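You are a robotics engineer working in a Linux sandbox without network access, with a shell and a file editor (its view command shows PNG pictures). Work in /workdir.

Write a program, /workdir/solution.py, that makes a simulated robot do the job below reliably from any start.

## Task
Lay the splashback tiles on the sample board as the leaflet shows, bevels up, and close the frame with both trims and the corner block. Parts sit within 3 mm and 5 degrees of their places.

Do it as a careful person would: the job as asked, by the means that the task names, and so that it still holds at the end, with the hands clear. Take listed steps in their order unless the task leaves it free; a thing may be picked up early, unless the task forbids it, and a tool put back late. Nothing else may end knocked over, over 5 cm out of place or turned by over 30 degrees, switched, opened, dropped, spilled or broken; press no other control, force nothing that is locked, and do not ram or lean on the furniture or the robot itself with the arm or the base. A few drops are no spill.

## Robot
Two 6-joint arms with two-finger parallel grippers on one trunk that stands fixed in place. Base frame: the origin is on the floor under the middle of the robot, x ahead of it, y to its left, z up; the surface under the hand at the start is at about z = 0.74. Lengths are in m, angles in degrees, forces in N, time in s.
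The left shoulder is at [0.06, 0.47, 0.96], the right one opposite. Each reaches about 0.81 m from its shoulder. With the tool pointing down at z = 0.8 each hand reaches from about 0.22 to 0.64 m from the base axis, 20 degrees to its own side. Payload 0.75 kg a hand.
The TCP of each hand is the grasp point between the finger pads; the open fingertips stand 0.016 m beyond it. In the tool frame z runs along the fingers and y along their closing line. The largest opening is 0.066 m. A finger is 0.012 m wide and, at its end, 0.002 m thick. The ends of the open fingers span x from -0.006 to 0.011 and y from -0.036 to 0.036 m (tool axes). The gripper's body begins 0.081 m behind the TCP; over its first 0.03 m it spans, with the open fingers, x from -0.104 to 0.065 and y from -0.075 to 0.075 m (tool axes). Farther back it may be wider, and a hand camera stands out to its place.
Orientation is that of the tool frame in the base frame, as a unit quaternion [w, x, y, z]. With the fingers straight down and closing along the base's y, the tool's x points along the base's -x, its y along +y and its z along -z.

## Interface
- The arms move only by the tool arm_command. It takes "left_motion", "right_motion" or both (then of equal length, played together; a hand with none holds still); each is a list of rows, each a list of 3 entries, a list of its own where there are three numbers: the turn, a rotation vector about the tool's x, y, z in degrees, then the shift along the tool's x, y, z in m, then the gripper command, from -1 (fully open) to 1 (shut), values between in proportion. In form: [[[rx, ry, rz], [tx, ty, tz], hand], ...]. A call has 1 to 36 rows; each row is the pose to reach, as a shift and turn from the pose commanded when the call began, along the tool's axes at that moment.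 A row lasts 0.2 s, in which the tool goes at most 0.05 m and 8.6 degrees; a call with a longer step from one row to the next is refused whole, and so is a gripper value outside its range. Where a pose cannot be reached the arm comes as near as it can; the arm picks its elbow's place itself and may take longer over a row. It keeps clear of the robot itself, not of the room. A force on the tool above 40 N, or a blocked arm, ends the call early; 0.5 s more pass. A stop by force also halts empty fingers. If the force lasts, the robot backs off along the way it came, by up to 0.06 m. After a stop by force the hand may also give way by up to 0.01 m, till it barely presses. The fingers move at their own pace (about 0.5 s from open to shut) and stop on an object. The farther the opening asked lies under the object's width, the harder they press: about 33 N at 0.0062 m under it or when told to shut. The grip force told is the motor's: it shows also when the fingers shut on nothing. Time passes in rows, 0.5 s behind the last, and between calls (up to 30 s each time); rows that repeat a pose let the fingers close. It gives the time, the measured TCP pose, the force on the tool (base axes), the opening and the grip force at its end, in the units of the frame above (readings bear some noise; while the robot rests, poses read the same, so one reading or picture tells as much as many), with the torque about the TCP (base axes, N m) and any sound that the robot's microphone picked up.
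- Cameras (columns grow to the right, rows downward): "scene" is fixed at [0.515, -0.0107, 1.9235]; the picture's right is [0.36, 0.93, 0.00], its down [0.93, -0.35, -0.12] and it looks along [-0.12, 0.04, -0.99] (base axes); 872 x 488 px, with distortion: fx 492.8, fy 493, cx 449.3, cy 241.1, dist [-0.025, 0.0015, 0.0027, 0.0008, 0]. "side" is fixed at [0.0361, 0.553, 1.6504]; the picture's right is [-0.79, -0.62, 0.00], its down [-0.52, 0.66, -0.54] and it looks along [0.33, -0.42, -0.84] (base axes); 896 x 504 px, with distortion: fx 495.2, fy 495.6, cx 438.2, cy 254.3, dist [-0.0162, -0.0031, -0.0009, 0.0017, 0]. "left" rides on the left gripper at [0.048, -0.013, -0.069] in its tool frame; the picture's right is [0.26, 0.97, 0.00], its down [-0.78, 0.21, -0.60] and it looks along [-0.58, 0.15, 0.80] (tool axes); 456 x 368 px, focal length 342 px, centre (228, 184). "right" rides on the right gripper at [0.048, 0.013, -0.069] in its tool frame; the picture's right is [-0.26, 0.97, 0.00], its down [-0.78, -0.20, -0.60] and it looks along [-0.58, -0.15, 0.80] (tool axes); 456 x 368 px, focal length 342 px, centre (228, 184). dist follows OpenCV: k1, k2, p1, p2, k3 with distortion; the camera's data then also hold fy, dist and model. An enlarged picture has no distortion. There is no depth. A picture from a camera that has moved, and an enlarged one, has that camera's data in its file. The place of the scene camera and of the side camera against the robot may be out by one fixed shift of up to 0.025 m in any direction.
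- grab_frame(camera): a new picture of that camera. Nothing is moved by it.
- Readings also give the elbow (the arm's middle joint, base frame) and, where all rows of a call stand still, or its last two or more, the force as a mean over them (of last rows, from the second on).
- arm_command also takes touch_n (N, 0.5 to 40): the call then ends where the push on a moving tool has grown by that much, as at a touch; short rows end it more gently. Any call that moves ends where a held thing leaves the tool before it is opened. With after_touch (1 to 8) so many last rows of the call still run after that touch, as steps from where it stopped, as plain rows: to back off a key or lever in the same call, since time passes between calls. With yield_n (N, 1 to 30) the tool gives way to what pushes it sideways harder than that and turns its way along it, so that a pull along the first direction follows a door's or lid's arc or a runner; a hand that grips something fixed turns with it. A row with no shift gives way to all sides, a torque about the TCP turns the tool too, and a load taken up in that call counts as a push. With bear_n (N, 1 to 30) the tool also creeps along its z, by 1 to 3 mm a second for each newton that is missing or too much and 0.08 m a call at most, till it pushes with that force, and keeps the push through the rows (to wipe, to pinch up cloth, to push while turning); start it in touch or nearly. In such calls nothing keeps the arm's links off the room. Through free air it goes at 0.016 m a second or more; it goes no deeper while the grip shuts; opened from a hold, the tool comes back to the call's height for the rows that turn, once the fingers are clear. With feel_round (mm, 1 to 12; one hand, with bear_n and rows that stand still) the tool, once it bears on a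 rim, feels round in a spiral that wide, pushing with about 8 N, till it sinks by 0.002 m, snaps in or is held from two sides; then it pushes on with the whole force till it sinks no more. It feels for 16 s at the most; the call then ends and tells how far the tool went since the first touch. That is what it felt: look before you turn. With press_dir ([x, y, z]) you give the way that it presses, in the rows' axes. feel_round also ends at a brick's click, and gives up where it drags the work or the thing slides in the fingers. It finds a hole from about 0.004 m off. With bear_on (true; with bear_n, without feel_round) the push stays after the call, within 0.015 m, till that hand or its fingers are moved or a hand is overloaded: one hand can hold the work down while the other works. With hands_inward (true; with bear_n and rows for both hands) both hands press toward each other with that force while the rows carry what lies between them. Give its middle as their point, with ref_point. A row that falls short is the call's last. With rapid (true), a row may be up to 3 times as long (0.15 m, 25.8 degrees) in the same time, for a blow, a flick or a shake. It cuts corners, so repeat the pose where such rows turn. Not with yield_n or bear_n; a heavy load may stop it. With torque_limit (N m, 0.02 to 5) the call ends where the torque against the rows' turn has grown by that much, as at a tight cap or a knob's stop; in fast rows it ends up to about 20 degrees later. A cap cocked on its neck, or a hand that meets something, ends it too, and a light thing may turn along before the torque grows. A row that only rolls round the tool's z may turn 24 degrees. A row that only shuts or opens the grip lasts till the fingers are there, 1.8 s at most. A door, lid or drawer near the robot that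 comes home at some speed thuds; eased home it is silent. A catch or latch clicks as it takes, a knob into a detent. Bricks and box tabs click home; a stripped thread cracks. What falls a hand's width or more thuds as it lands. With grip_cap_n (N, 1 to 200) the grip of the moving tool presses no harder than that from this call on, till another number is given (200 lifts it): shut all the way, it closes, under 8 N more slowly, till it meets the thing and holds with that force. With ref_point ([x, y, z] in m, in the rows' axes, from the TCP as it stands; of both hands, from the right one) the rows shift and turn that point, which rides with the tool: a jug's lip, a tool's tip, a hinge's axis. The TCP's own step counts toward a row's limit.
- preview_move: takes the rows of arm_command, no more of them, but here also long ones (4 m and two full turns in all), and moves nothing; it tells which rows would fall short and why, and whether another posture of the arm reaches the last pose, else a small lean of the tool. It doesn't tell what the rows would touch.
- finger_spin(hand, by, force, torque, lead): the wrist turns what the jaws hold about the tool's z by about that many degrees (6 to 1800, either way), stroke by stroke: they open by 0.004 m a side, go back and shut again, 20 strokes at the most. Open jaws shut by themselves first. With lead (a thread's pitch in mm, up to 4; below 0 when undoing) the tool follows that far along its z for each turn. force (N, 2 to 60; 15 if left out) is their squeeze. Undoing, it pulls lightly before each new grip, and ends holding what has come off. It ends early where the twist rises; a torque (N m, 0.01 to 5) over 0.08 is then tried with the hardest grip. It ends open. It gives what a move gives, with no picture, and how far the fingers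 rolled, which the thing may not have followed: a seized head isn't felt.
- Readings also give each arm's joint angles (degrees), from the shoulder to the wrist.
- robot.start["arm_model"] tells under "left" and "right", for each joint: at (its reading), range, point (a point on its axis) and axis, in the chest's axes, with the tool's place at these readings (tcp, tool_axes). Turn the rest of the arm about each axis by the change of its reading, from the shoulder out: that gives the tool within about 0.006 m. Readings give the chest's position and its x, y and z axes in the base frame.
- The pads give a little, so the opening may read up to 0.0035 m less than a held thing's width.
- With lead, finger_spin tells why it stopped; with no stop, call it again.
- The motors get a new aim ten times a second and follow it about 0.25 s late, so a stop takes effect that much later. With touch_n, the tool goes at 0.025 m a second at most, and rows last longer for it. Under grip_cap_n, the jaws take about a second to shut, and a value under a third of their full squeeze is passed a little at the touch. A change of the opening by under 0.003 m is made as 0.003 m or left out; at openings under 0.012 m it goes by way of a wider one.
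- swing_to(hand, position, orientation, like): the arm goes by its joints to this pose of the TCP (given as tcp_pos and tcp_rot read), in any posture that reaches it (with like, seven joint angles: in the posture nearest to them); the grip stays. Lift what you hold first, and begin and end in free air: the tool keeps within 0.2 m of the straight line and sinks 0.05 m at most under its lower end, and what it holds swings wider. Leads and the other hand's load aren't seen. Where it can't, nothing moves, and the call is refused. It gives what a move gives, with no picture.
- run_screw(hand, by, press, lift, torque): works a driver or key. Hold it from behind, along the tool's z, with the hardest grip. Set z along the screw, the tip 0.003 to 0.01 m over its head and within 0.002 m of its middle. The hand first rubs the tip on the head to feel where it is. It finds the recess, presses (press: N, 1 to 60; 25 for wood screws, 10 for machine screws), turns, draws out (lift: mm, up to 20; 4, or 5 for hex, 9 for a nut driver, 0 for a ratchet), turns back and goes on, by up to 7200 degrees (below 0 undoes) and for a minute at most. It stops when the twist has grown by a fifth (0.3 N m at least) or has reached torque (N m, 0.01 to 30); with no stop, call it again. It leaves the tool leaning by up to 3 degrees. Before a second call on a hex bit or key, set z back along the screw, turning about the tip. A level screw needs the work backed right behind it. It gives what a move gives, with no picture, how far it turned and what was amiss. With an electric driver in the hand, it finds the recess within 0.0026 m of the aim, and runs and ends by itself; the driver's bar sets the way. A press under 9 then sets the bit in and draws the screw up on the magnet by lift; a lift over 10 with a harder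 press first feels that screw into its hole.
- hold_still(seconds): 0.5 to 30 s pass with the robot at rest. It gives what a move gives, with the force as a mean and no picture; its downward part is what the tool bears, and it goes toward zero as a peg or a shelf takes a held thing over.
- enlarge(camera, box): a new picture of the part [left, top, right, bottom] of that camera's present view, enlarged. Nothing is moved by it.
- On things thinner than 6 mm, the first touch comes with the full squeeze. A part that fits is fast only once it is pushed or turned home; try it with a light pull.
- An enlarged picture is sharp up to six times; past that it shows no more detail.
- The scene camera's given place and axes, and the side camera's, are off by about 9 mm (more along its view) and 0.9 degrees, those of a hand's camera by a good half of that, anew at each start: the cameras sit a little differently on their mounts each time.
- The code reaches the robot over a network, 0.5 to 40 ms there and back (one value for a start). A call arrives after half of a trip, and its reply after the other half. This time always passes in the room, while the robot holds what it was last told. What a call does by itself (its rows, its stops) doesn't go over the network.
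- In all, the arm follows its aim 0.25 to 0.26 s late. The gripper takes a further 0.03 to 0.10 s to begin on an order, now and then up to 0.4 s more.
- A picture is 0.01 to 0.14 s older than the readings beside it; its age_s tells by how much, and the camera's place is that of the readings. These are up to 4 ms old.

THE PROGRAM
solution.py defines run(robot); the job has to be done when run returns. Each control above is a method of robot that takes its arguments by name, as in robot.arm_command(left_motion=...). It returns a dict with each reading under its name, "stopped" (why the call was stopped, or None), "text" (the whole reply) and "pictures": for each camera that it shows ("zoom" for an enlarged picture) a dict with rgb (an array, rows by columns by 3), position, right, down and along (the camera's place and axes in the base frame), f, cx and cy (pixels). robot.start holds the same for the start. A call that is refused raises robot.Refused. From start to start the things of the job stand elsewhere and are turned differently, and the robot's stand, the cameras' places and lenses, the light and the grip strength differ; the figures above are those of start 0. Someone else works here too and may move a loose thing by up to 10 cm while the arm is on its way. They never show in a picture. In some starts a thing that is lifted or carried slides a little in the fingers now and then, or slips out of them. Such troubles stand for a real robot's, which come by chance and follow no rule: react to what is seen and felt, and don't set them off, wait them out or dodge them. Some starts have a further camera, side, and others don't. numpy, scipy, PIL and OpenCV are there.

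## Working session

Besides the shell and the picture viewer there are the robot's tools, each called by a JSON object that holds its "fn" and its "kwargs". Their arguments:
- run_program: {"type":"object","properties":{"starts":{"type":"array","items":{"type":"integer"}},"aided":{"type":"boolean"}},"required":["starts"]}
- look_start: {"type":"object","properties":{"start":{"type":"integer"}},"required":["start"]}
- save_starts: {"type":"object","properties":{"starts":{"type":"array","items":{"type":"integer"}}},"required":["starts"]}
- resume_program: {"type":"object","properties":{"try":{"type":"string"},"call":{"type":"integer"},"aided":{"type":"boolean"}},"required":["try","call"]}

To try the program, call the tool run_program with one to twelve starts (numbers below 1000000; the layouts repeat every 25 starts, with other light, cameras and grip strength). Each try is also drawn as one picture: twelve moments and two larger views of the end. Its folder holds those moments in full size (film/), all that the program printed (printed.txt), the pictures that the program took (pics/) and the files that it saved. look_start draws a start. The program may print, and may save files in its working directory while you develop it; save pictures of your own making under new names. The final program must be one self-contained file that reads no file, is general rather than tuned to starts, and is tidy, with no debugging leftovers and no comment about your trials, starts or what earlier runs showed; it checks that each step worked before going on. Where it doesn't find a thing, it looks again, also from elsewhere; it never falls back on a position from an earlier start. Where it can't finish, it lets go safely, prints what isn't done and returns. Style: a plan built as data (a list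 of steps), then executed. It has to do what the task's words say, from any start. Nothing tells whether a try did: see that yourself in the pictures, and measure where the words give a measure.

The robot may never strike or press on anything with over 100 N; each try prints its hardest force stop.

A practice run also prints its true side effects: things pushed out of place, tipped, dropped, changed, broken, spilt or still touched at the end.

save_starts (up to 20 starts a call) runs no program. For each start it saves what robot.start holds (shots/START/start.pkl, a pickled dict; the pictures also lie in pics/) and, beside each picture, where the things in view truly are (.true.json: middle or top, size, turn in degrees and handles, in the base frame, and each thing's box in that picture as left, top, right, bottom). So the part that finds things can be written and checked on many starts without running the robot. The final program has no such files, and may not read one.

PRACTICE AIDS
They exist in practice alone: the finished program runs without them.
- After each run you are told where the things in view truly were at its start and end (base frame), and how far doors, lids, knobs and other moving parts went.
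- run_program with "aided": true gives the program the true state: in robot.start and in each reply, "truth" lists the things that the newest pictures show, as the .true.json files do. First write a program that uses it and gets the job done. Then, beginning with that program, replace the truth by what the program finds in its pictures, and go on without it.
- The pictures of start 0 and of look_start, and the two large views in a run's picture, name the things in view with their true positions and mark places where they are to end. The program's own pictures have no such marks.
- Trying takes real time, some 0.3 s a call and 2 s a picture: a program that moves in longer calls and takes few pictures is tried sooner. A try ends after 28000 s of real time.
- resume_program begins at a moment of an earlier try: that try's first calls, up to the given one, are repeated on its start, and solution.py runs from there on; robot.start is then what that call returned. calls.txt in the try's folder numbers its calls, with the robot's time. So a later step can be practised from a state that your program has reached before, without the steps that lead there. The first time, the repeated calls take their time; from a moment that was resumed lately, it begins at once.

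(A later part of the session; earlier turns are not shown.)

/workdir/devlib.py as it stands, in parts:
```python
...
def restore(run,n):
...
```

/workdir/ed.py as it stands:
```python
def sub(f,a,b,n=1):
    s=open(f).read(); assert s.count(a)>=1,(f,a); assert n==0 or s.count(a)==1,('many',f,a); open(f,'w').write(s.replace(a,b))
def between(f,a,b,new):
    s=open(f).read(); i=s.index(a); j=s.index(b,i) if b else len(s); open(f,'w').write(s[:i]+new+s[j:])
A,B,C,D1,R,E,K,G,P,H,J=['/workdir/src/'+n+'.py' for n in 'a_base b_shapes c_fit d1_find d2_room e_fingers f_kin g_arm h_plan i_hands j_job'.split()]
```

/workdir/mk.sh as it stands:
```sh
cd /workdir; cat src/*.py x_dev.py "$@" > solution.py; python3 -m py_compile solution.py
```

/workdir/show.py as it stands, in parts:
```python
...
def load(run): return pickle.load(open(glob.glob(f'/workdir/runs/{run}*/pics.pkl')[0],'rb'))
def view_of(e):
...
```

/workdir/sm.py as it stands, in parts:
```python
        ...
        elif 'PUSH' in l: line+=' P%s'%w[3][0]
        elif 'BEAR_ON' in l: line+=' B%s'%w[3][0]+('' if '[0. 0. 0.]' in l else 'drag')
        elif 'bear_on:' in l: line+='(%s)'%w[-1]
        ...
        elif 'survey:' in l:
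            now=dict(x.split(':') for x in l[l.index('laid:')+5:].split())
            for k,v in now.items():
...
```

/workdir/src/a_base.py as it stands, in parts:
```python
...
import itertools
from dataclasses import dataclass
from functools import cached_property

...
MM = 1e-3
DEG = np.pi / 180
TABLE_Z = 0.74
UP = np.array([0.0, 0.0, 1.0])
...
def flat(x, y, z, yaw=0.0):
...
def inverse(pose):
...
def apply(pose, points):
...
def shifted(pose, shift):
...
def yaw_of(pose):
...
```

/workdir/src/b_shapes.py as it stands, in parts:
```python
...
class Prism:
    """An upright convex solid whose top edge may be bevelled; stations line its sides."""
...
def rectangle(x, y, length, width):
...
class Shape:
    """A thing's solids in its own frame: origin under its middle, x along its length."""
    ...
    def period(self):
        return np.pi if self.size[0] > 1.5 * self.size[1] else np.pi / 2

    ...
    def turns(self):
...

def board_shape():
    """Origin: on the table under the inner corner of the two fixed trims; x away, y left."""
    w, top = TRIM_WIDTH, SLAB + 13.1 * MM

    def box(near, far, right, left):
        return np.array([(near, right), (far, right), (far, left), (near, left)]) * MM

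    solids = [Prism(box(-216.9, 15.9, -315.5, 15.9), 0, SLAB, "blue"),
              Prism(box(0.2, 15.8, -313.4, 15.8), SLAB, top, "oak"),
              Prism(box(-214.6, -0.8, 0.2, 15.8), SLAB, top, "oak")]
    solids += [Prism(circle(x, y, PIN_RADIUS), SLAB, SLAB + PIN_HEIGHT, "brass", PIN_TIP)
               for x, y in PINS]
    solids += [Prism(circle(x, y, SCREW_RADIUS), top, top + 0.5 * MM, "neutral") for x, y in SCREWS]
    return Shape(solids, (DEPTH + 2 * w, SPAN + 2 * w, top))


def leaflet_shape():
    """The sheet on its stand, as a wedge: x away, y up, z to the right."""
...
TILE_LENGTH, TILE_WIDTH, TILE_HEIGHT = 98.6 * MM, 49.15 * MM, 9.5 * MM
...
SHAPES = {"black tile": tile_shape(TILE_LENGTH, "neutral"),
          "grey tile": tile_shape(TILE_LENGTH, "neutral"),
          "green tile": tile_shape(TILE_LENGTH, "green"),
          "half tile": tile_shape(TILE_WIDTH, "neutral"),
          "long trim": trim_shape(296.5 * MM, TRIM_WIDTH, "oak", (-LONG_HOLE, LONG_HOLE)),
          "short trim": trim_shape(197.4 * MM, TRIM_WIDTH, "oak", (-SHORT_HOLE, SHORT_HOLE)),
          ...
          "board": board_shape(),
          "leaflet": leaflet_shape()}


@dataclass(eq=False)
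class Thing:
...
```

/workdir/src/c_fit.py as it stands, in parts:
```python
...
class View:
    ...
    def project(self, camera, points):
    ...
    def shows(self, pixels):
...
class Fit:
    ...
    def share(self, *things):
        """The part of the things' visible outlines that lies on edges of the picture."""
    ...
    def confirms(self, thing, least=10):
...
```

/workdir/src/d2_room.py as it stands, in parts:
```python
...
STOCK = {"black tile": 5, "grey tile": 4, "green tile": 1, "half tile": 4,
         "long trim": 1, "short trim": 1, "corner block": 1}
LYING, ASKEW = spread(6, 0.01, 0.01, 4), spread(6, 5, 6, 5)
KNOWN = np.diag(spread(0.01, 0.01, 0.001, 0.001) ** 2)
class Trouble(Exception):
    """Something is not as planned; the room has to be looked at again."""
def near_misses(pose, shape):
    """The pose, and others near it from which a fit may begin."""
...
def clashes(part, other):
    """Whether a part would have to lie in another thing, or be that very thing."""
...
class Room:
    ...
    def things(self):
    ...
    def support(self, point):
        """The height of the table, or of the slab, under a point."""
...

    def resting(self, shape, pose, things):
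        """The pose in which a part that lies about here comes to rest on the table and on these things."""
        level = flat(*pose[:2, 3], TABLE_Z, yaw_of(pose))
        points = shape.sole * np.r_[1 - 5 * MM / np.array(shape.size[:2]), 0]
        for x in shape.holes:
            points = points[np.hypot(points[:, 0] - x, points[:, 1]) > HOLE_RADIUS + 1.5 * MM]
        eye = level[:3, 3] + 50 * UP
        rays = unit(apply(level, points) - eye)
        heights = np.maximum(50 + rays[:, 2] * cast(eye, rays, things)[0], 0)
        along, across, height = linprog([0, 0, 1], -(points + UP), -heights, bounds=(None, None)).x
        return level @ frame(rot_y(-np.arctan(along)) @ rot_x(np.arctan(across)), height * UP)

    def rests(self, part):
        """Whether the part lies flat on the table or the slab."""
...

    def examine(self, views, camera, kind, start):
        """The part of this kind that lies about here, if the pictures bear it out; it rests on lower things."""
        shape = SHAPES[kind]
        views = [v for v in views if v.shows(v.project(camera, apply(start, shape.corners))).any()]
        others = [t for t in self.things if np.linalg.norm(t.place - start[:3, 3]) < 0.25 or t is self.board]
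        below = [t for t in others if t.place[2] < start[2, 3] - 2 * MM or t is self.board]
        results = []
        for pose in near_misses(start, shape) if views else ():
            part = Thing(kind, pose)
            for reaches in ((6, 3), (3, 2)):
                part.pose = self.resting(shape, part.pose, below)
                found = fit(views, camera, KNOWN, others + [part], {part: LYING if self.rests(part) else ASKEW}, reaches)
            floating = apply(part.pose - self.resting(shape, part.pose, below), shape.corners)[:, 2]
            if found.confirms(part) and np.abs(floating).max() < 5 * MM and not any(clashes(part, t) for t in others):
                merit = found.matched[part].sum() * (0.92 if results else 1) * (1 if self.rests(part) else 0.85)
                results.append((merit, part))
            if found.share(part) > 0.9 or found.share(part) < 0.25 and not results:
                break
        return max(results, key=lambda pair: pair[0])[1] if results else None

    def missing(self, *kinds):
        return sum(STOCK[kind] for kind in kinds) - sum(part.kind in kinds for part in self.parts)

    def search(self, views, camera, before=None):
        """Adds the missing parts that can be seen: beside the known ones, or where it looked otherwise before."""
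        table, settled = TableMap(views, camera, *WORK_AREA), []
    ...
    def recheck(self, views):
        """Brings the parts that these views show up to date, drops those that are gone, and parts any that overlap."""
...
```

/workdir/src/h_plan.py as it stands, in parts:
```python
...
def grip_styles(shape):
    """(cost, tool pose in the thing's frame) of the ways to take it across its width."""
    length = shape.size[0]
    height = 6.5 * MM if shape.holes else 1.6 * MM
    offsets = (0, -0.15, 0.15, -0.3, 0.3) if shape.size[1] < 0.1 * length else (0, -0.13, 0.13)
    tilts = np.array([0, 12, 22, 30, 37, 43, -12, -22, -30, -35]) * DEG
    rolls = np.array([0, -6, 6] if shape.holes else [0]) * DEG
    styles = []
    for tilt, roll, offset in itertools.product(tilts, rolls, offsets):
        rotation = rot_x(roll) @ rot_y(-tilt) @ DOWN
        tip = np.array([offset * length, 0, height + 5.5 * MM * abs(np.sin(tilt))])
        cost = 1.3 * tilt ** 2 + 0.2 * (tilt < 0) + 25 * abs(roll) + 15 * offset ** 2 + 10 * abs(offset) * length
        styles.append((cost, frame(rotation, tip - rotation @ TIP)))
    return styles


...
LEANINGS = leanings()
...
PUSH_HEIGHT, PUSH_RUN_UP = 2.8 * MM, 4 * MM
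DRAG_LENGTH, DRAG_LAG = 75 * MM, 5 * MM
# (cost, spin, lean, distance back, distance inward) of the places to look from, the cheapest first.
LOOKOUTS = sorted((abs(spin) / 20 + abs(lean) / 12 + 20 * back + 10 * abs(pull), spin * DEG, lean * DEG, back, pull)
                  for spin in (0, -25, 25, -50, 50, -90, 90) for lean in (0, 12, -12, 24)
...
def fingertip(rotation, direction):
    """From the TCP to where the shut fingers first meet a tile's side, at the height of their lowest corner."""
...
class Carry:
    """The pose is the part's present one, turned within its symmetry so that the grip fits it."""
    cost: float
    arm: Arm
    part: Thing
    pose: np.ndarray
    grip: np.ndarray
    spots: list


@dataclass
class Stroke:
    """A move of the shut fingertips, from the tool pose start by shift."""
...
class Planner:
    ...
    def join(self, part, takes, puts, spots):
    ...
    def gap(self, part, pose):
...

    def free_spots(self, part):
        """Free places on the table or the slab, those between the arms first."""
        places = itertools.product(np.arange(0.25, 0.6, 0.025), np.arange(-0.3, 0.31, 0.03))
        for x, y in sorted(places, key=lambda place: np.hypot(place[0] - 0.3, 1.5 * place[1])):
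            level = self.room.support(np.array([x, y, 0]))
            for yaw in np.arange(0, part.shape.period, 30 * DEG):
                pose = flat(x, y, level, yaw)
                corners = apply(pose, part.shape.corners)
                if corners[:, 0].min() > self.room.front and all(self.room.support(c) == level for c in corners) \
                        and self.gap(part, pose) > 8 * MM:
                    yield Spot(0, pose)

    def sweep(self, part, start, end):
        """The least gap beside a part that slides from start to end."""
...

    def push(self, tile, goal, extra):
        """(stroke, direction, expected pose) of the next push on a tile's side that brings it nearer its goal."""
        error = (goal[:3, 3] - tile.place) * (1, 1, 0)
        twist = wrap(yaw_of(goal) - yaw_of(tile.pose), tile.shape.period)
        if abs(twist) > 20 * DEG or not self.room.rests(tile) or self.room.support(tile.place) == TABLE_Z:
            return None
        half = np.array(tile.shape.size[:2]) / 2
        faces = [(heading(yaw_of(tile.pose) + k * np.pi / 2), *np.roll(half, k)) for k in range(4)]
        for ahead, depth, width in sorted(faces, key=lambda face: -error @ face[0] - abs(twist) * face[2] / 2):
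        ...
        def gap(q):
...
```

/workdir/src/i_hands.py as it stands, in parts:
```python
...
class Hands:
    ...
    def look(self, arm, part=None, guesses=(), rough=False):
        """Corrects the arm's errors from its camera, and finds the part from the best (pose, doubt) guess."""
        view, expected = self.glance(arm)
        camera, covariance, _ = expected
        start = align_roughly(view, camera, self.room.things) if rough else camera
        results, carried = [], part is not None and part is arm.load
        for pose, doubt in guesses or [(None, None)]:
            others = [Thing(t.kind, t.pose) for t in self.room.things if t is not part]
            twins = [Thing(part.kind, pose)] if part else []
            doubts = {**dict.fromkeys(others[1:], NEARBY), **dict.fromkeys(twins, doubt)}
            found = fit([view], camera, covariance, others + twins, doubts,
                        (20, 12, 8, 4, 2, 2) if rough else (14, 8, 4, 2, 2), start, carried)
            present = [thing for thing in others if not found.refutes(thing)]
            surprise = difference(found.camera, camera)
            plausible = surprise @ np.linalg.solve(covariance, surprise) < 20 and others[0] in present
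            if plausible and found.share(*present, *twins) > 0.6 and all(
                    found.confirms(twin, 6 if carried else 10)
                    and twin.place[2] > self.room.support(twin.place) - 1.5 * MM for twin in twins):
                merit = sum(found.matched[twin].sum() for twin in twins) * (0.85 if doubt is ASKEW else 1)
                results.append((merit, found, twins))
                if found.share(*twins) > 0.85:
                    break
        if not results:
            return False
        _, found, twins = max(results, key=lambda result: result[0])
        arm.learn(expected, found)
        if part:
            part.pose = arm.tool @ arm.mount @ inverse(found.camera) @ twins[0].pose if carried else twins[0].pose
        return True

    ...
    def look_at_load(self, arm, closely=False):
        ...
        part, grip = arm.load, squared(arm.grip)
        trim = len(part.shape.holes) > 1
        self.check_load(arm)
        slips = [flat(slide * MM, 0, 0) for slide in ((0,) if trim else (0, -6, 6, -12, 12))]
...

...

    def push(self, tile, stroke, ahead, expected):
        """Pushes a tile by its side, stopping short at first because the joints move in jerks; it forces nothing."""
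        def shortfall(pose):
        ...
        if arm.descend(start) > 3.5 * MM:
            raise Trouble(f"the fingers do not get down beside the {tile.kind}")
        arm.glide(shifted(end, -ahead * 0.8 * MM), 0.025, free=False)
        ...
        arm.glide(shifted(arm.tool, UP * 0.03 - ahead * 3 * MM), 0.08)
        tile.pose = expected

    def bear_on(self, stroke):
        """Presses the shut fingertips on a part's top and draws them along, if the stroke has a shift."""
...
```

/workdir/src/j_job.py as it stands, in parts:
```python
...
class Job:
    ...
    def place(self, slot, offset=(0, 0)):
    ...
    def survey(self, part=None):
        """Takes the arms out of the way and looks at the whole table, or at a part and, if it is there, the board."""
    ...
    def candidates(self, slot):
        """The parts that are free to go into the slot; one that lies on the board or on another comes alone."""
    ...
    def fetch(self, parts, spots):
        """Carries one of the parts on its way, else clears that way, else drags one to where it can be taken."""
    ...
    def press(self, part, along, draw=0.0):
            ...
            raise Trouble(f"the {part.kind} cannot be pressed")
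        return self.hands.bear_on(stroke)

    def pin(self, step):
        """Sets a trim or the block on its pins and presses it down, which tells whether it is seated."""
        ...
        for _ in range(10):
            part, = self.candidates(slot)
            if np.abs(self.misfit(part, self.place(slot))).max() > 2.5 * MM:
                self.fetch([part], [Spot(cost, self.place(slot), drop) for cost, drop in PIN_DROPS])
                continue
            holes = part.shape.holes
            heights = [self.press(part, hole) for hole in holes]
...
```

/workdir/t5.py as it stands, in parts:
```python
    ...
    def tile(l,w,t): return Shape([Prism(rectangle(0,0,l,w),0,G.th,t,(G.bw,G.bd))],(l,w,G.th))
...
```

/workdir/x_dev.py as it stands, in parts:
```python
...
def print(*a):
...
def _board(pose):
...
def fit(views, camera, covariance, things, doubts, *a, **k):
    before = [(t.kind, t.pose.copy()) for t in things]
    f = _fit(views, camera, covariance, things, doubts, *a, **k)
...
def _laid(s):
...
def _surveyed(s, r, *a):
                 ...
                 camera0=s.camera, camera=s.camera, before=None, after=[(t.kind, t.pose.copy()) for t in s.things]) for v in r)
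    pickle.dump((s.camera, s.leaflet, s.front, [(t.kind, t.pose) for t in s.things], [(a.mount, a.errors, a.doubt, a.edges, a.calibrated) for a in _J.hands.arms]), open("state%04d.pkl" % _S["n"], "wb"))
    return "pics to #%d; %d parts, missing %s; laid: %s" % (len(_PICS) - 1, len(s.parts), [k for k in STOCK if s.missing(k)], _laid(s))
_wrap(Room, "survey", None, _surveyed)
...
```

View /workdir/v/a.jpg

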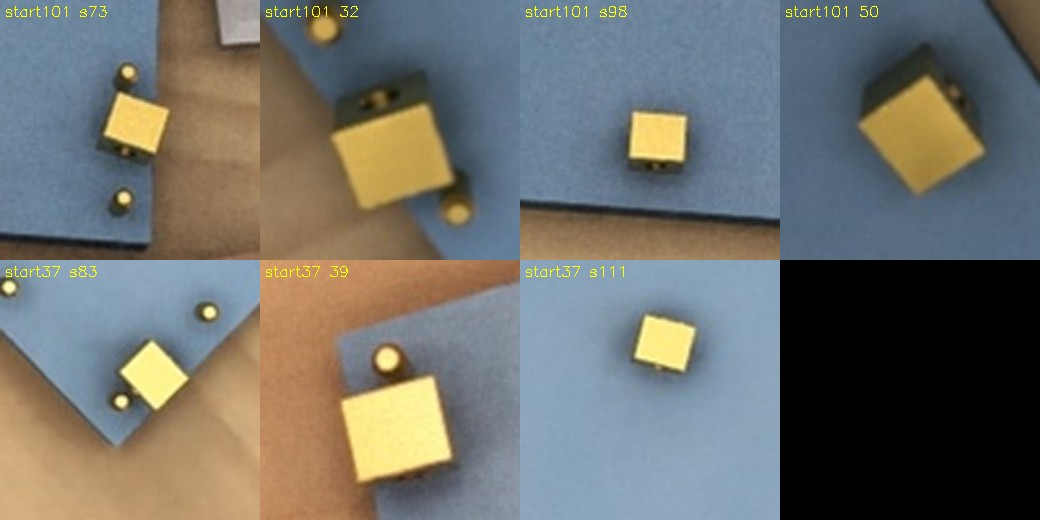

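```bash
cd /workdir && python3 - <<'E'
from ed import *
sub(A,"from dataclasses import dataclass\n","from dataclasses import dataclass, replace\n")
sub(B,"return np.pi if self.size[0] > 1.5 * self.size[1] else np.pi / 2","return np.pi if self.size[0] > self.size[1] else np.pi / 2")
sub(B,'''def board_shape():''','''def toppled_shape(shape):
    """A trim or the block on its side, with its holes level."""
    length, height, width = shape.size
    return Shape([Prism(rectangle(0, 0, length, width), 0, height, shape.solids[0].tint)], (length, width, height))


def board_shape():''')
sub(B,'''          "leaflet": leaflet_shape()}
''','''          "leaflet": leaflet_shape()}
TOPPLED = {kind: toppled_shape(shape) for kind, shape in SHAPES.items() if shape.holes}
''')
sub(B,'''    pose: np.ndarray

    @property
    def shape(self):
        return SHAPES[self.kind]
''','''    pose: np.ndarray
    toppled: bool = False

    @property
    def shape(self):
        return (TOPPLED if self.toppled else SHAPES)[self.kind]
''')
between(R,"    def examine(self","    def missing(self",'''    def examine(self, views, camera, kind, start):
        """The part of this kind that lies about here, if the pictures bear it out; it rests on lower things."""
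        shape = SHAPES[kind]
        views = [v for v in views if v.shows(v.project(camera, apply(start, shape.corners))).any()]
        others = [t for t in self.things if np.linalg.norm(t.place - start[:3, 3]) < 0.25 or t is self.board]
        below = [t for t in others if t.place[2] < start[2, 3] - 2 * MM or t is self.board]
        postures = [(start, False)] + [(start @ turned, True) for turned in shape.turns[:len(shape.turns) // 2]
                                       if kind in TOPPLED]
        results = []
        for middle, toppled in postures if views else ():
            for pose in near_misses(middle, shape):
                part = Thing(kind, pose, toppled)
                for reaches in ((6, 3), (3, 2)):
                    part.pose = self.resting(part, below)
                    doubt = LYING if self.rests(part) else ASKEW
                    found = fit(views, camera, KNOWN, others + [part], {part: doubt}, reaches)
                afloat = np.abs(apply(part.pose - self.resting(part, below), part.shape.corners)[:, 2]).max() > 5 * MM
                if found.confirms(part) and not afloat and not any(clashes(part, other) for other in others):
                    merit = found.matched[part].sum() * found.share(part) * (1 if self.rests(part) else 0.85)
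                    results.append((merit * (0.9 if results else 1), part))
                if found.share(part) > 0.9 or found.share(part) < 0.25 and not results:
                    break
        return max(results, key=lambda pair: pair[0])[1] if results else None

''')
sub(R,'''    def resting(self, shape, pose, things):
        """The pose in which a part that lies about here comes to rest on the table and on these things."""
        level = flat(*pose[:2, 3], TABLE_Z, yaw_of(pose))
''','''    def resting(self, part, things):
        """The pose in which the part comes to rest, about where it is, on the table and on these things."""
        shape, level = part.shape, flat(*part.place[:2], TABLE_Z, yaw_of(part.pose))
''')
sub(H,'''            others = [Thing(t.kind, t.pose) for t in self.room.things if t is not part]
            twins = [Thing(part.kind, pose)] if part else []''','''            others = [replace(thing) for thing in self.room.things if thing is not part]
            twins = [replace(part, pose=pose)] if part else []''')
sub(H,"trim = len(part.shape.holes) > 1",'trim = part.kind.endswith("trim")')
sub(P,'''    length = shape.size[0]
    height = 6.5 * MM if shape.holes else 1.6 * MM
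''','''    length, tall = shape.size[0], shape.size[2] > TILE_HEIGHT
    height = 6.5 * MM if tall else 1.6 * MM
''')
sub(P,"[0, -6, 6] if shape.holes else [0]","[0, -6, 6] if tall else [0]")
sub(P,'''            costs = 1 - LEANINGS[:, 2, 2] ** 2 + 0.6 * np.abs(LEANINGS[:, :, 0] @ ahead) \\
                + 3 * np.maximum(0.35 - LEANINGS[:, :, 2] @ ahead, 0)
            stroke = self.stroke(tile, costs, contacts, lambda rotation: fingertip(rotation, ahead), shift)
            if stroke:
                return stroke, ahead, end
        return None
''','''            stroke = self.side_stroke(tile, contacts, ahead, shift)
            if stroke:
                return stroke, ahead, end
        return None

    def flick(self, part):
        """The same for a rising push that tips a toppled part back on to its face."""
        options = []
        for ahead in (part.pose[:3, 1], -part.pose[:3, 1]) if self.room.rests(part) else ():
            clear = shifted(part.pose, ahead * FLICK_ROOM)
            if self.room.support(clear[:3, 3]) == self.room.support(part.place) \\
                    and self.sweep(part, part.pose, clear) > 2 * MM:
                face = part.place - ahead * (part.shape.size[1] / 2 + PUSH_RUN_UP) + UP * FLICK_HEIGHT
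                stroke = self.side_stroke(part, [(0, face)], ahead, ahead * FLICK_LENGTH + UP * FLICK_RISE)
                options += [(stroke, ahead, shifted(part.pose, ahead * sum(part.shape.size[1:]) / 2))] if stroke else []
        return min(options, key=lambda option: option[0].cost, default=None)
''')
sub(P,'''    def push(self, tile, goal, extra):''','''    def side_stroke(self, part, contacts, ahead, shift):
        """A stroke against the part's side, with the fingertips leading."""
        costs = 1 - LEANINGS[:, 2, 2] ** 2 + 0.6 * np.abs(LEANINGS[:, :, 0] @ ahead) \\
            + 3 * np.maximum(0.35 - LEANINGS[:, :, 2] @ ahead, 0)
        return self.stroke(part, costs, contacts, lambda rotation: fingertip(rotation, ahead), shift)

    def push(self, tile, goal, extra):''')
sub(P,"DRAG_LENGTH, DRAG_LAG = 75 * MM, 5 * MM\n","DRAG_LENGTH, DRAG_LAG = 75 * MM, 5 * MM\nFLICK_HEIGHT, FLICK_LENGTH, FLICK_RISE, FLICK_ROOM = 5 * MM, 20 * MM, 13 * MM, 24 * MM\n")
sub(H,'''    def push(self, tile, stroke, ahead, expected):
        """Pushes a tile by its side''','''    def push(self, part, stroke, ahead, expected):
        """Pushes a part by its side''')
sub(H,"beside the {tile.kind}","beside the {part.kind}")
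sub(H,"        tile.pose = expected","        part.pose = expected")
sub(J,'''        return self.hands.bear_on(stroke)

''','''        height = self.hands.bear_on(stroke)
        if height < -4 * MM:
            raise Trouble(f"the {part.kind} is not under the fingers")
        return height

    def set_up(self, part):
        """Tips a toppled part back on to its face, or else brings it to where there is room for that."""
        flick = self.planner.flick(part)
        if flick:
            self.hands.push(part, *flick)
            part.toppled = False
            return self.survey(part)
        spots = (spot for spot in self.planner.free_spots(part, FLICK_ROOM + 10 * MM) if spot.pose[2, 3] == TABLE_Z)
        return self.fetch([part], list(itertools.islice(spots, 60)))

''')
sub(J,'''            part, = self.candidates(slot)
''','''            part, = self.candidates(slot)
            if part.toppled:
                self.set_up(part)
                continue
''')
sub(P,'''    def free_spots(self, part):''','''    def free_spots(self, part, margin=8 * MM):''')
sub(P,"self.gap(part, pose) > 8 * MM:","self.gap(part, pose) > margin:")
for a,b in (("[(t.kind, t.pose.copy()) for t in","[(t.kind, t.pose.copy(), t.toppled) for t in"),("[(t.kind, t.pose) for t in s.things]","[(t.kind, t.pose, t.toppled) for t in s.things]"),
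  ("""[k for k in STOCK if s.missing(k)], _laid(s))""","""[k for k in STOCK if s.missing(k)], _laid(s)) + "".join(" %s:%s" % (p.kind.split()[0] + "-TOPPLED" * p.toppled, _board(p.pose).replace(" ", "_")) for p in s.parts if p.toppled or not s.rests(p))""")):
    sub('x_dev.py',a,b,0)
sub('sm.py',"now=dict(x.split(':') for x in l[l.index('laid:')+5:].split())","now=dict(x.split(':') for x in l[l.index('laid:')+5:].split() if 'b(' not in x); line+=''.join(' <'+re.sub(r'\\.\\d','',x).replace('_',' ')+'>' for x in w if ':b(' in x)")
sub('sm.py',"('' if '[0. 0. 0.]' in l else 'drag')","('' if re.search(r'shift \\[[-0. ]*\\]',l) else 'drag')")
E
grep -n "clearance\b" src/*.py | head; cat > t37.py <<'E'
from show import *
import time
for run,a,b in (('026_start101',64,73),('026_start101',73,98),('026_start37',None,83),('026_start37',83,111),('026_start102',None,63),('026_start102',63,79),('026_start102',79,105)):
    L=load(run); ns=sorted(int(f[-8:-4]) for f in glob.glob(f'runs/{run}*/state*.pkl')); a=max(n for n in ns if n<b)
    J=restore(run,a); views=[view_of(e) for e in L if e['tag']=='survey' and e['n']==b]; t=time.time()
    J.room.recheck(views)
    if J.room.missing(*STOCK): J.room.search(views,J.room.camera)
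    for p in J.room.parts:
        if p.kind=='corner block':
            bb=inverse(J.room.board.pose)@p.pose; fl=p.toppled and J.planner.flick(p)
            print(run,b,p.toppled,bb[:3,3]/MM,Rotation.from_matrix(bb[:3,:3]).as_euler('xyz')/DEG,fl and (fl[0].cost,fl[0].arm.side,fl[1]),'%.1f s'%(time.time()-t))
E
python3 t37.py
```

```text
src/d2_room.py:172:    def clearance(self, points, level, skip=None):
src/h_plan.py:154:                    cost += crowding(self.room.clearance(apply(tool, points), self.room.support(pose[:3, 3]), part))
src/h_plan.py:192:        return self.room.clearance(apply(pose, part.shape.sole), self.room.support(pose[:3, 3]), part)
src/h_plan.py:242:                cost += crowding(min(self.room.clearance(apply(pose, points), level, part) for pose in (start, end)))
026_start101 73 True [-185.62 -308.47   11.6 ] [ 0.    0.   74.13] None 6.9 s
026_start101 98 True [-199.32 -170.9    11.6 ] [ 0.    0.   90.06] (np.float64(0.2459186294293451), 'right', array([1., 0., 0.])) 5.9 s
026_start37 83 False [-202.95 -307.19   17.04] [-3.33 45.65 -4.59] False 7.6 s
026_start37 111 True [-132.61 -181.56   11.6 ] [  0.    -0.   120.83] (np.float64(0.2187846931305193), 'left', array([-0.85, -0.52,  0.  ])) 7.2 s
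026_start102 63 False [ -89.06 -498.42   -0.01] [ 0.   -0.   58.17] False 0.1 s
026_start102 79 True [-203.17 -306.13   19.4 ] [63.6   2.48 89.2 ] None 4.3 s
026_start102 105 False [-188.11 -102.27   11.6 ] [ 0.   -0.    1.45] False 4.3 s
```

```bash
cd /workdir && ls && wc -l src/*.py && cat mk.sh
```

```text
__pycache__
dev_board0.py
devlib.py
e1.py
e2.py
e3.py
e4.py
ed.py
lib0.py
mk.sh
mont.py
mont2.py
pics
runs
shots
show.py
simall.sh
sm.py
solution.py
src
start0
t1.py
t10.py
t11.py
t12.py
t13.py
t14.py
t15.py
t16.py
t17.py
t18.py
t19.py
t2.py
t20.py
t21.py
t22.py
t23.py
t24.py
t25.py
t26.py
t27.py
t28.py
t29.py
t3.py
t30.py
t31.py
t32.py
t33.py
t34.py
t35.py
t36.py
t37.py
t4.py
t5.py
t6.py
t7.py
t8.py
t9.py
thr.py
tr.sh
v
x1.py
x2.py
x3.py
x4.py
x_common.py
x_dev.py
x_drop.py
x_exp.py
x_pins.py
   105 src/a_base.py
   160 src/b_shapes.py
   239 src/c_fit.py
    78 src/d1_find.py
   288 src/d2_room.py
    73 src/e_fingers.py
    50 src/f_kin.py
   177 src/g_arm.py
   366 src/h_plan.py
   329 src/i_hands.py
   262 src/j_job.py
  2127 total
cd /workdir; cat src/*.py x_dev.py "$@" > solution.py; python3 -m py_compile solution.py
```

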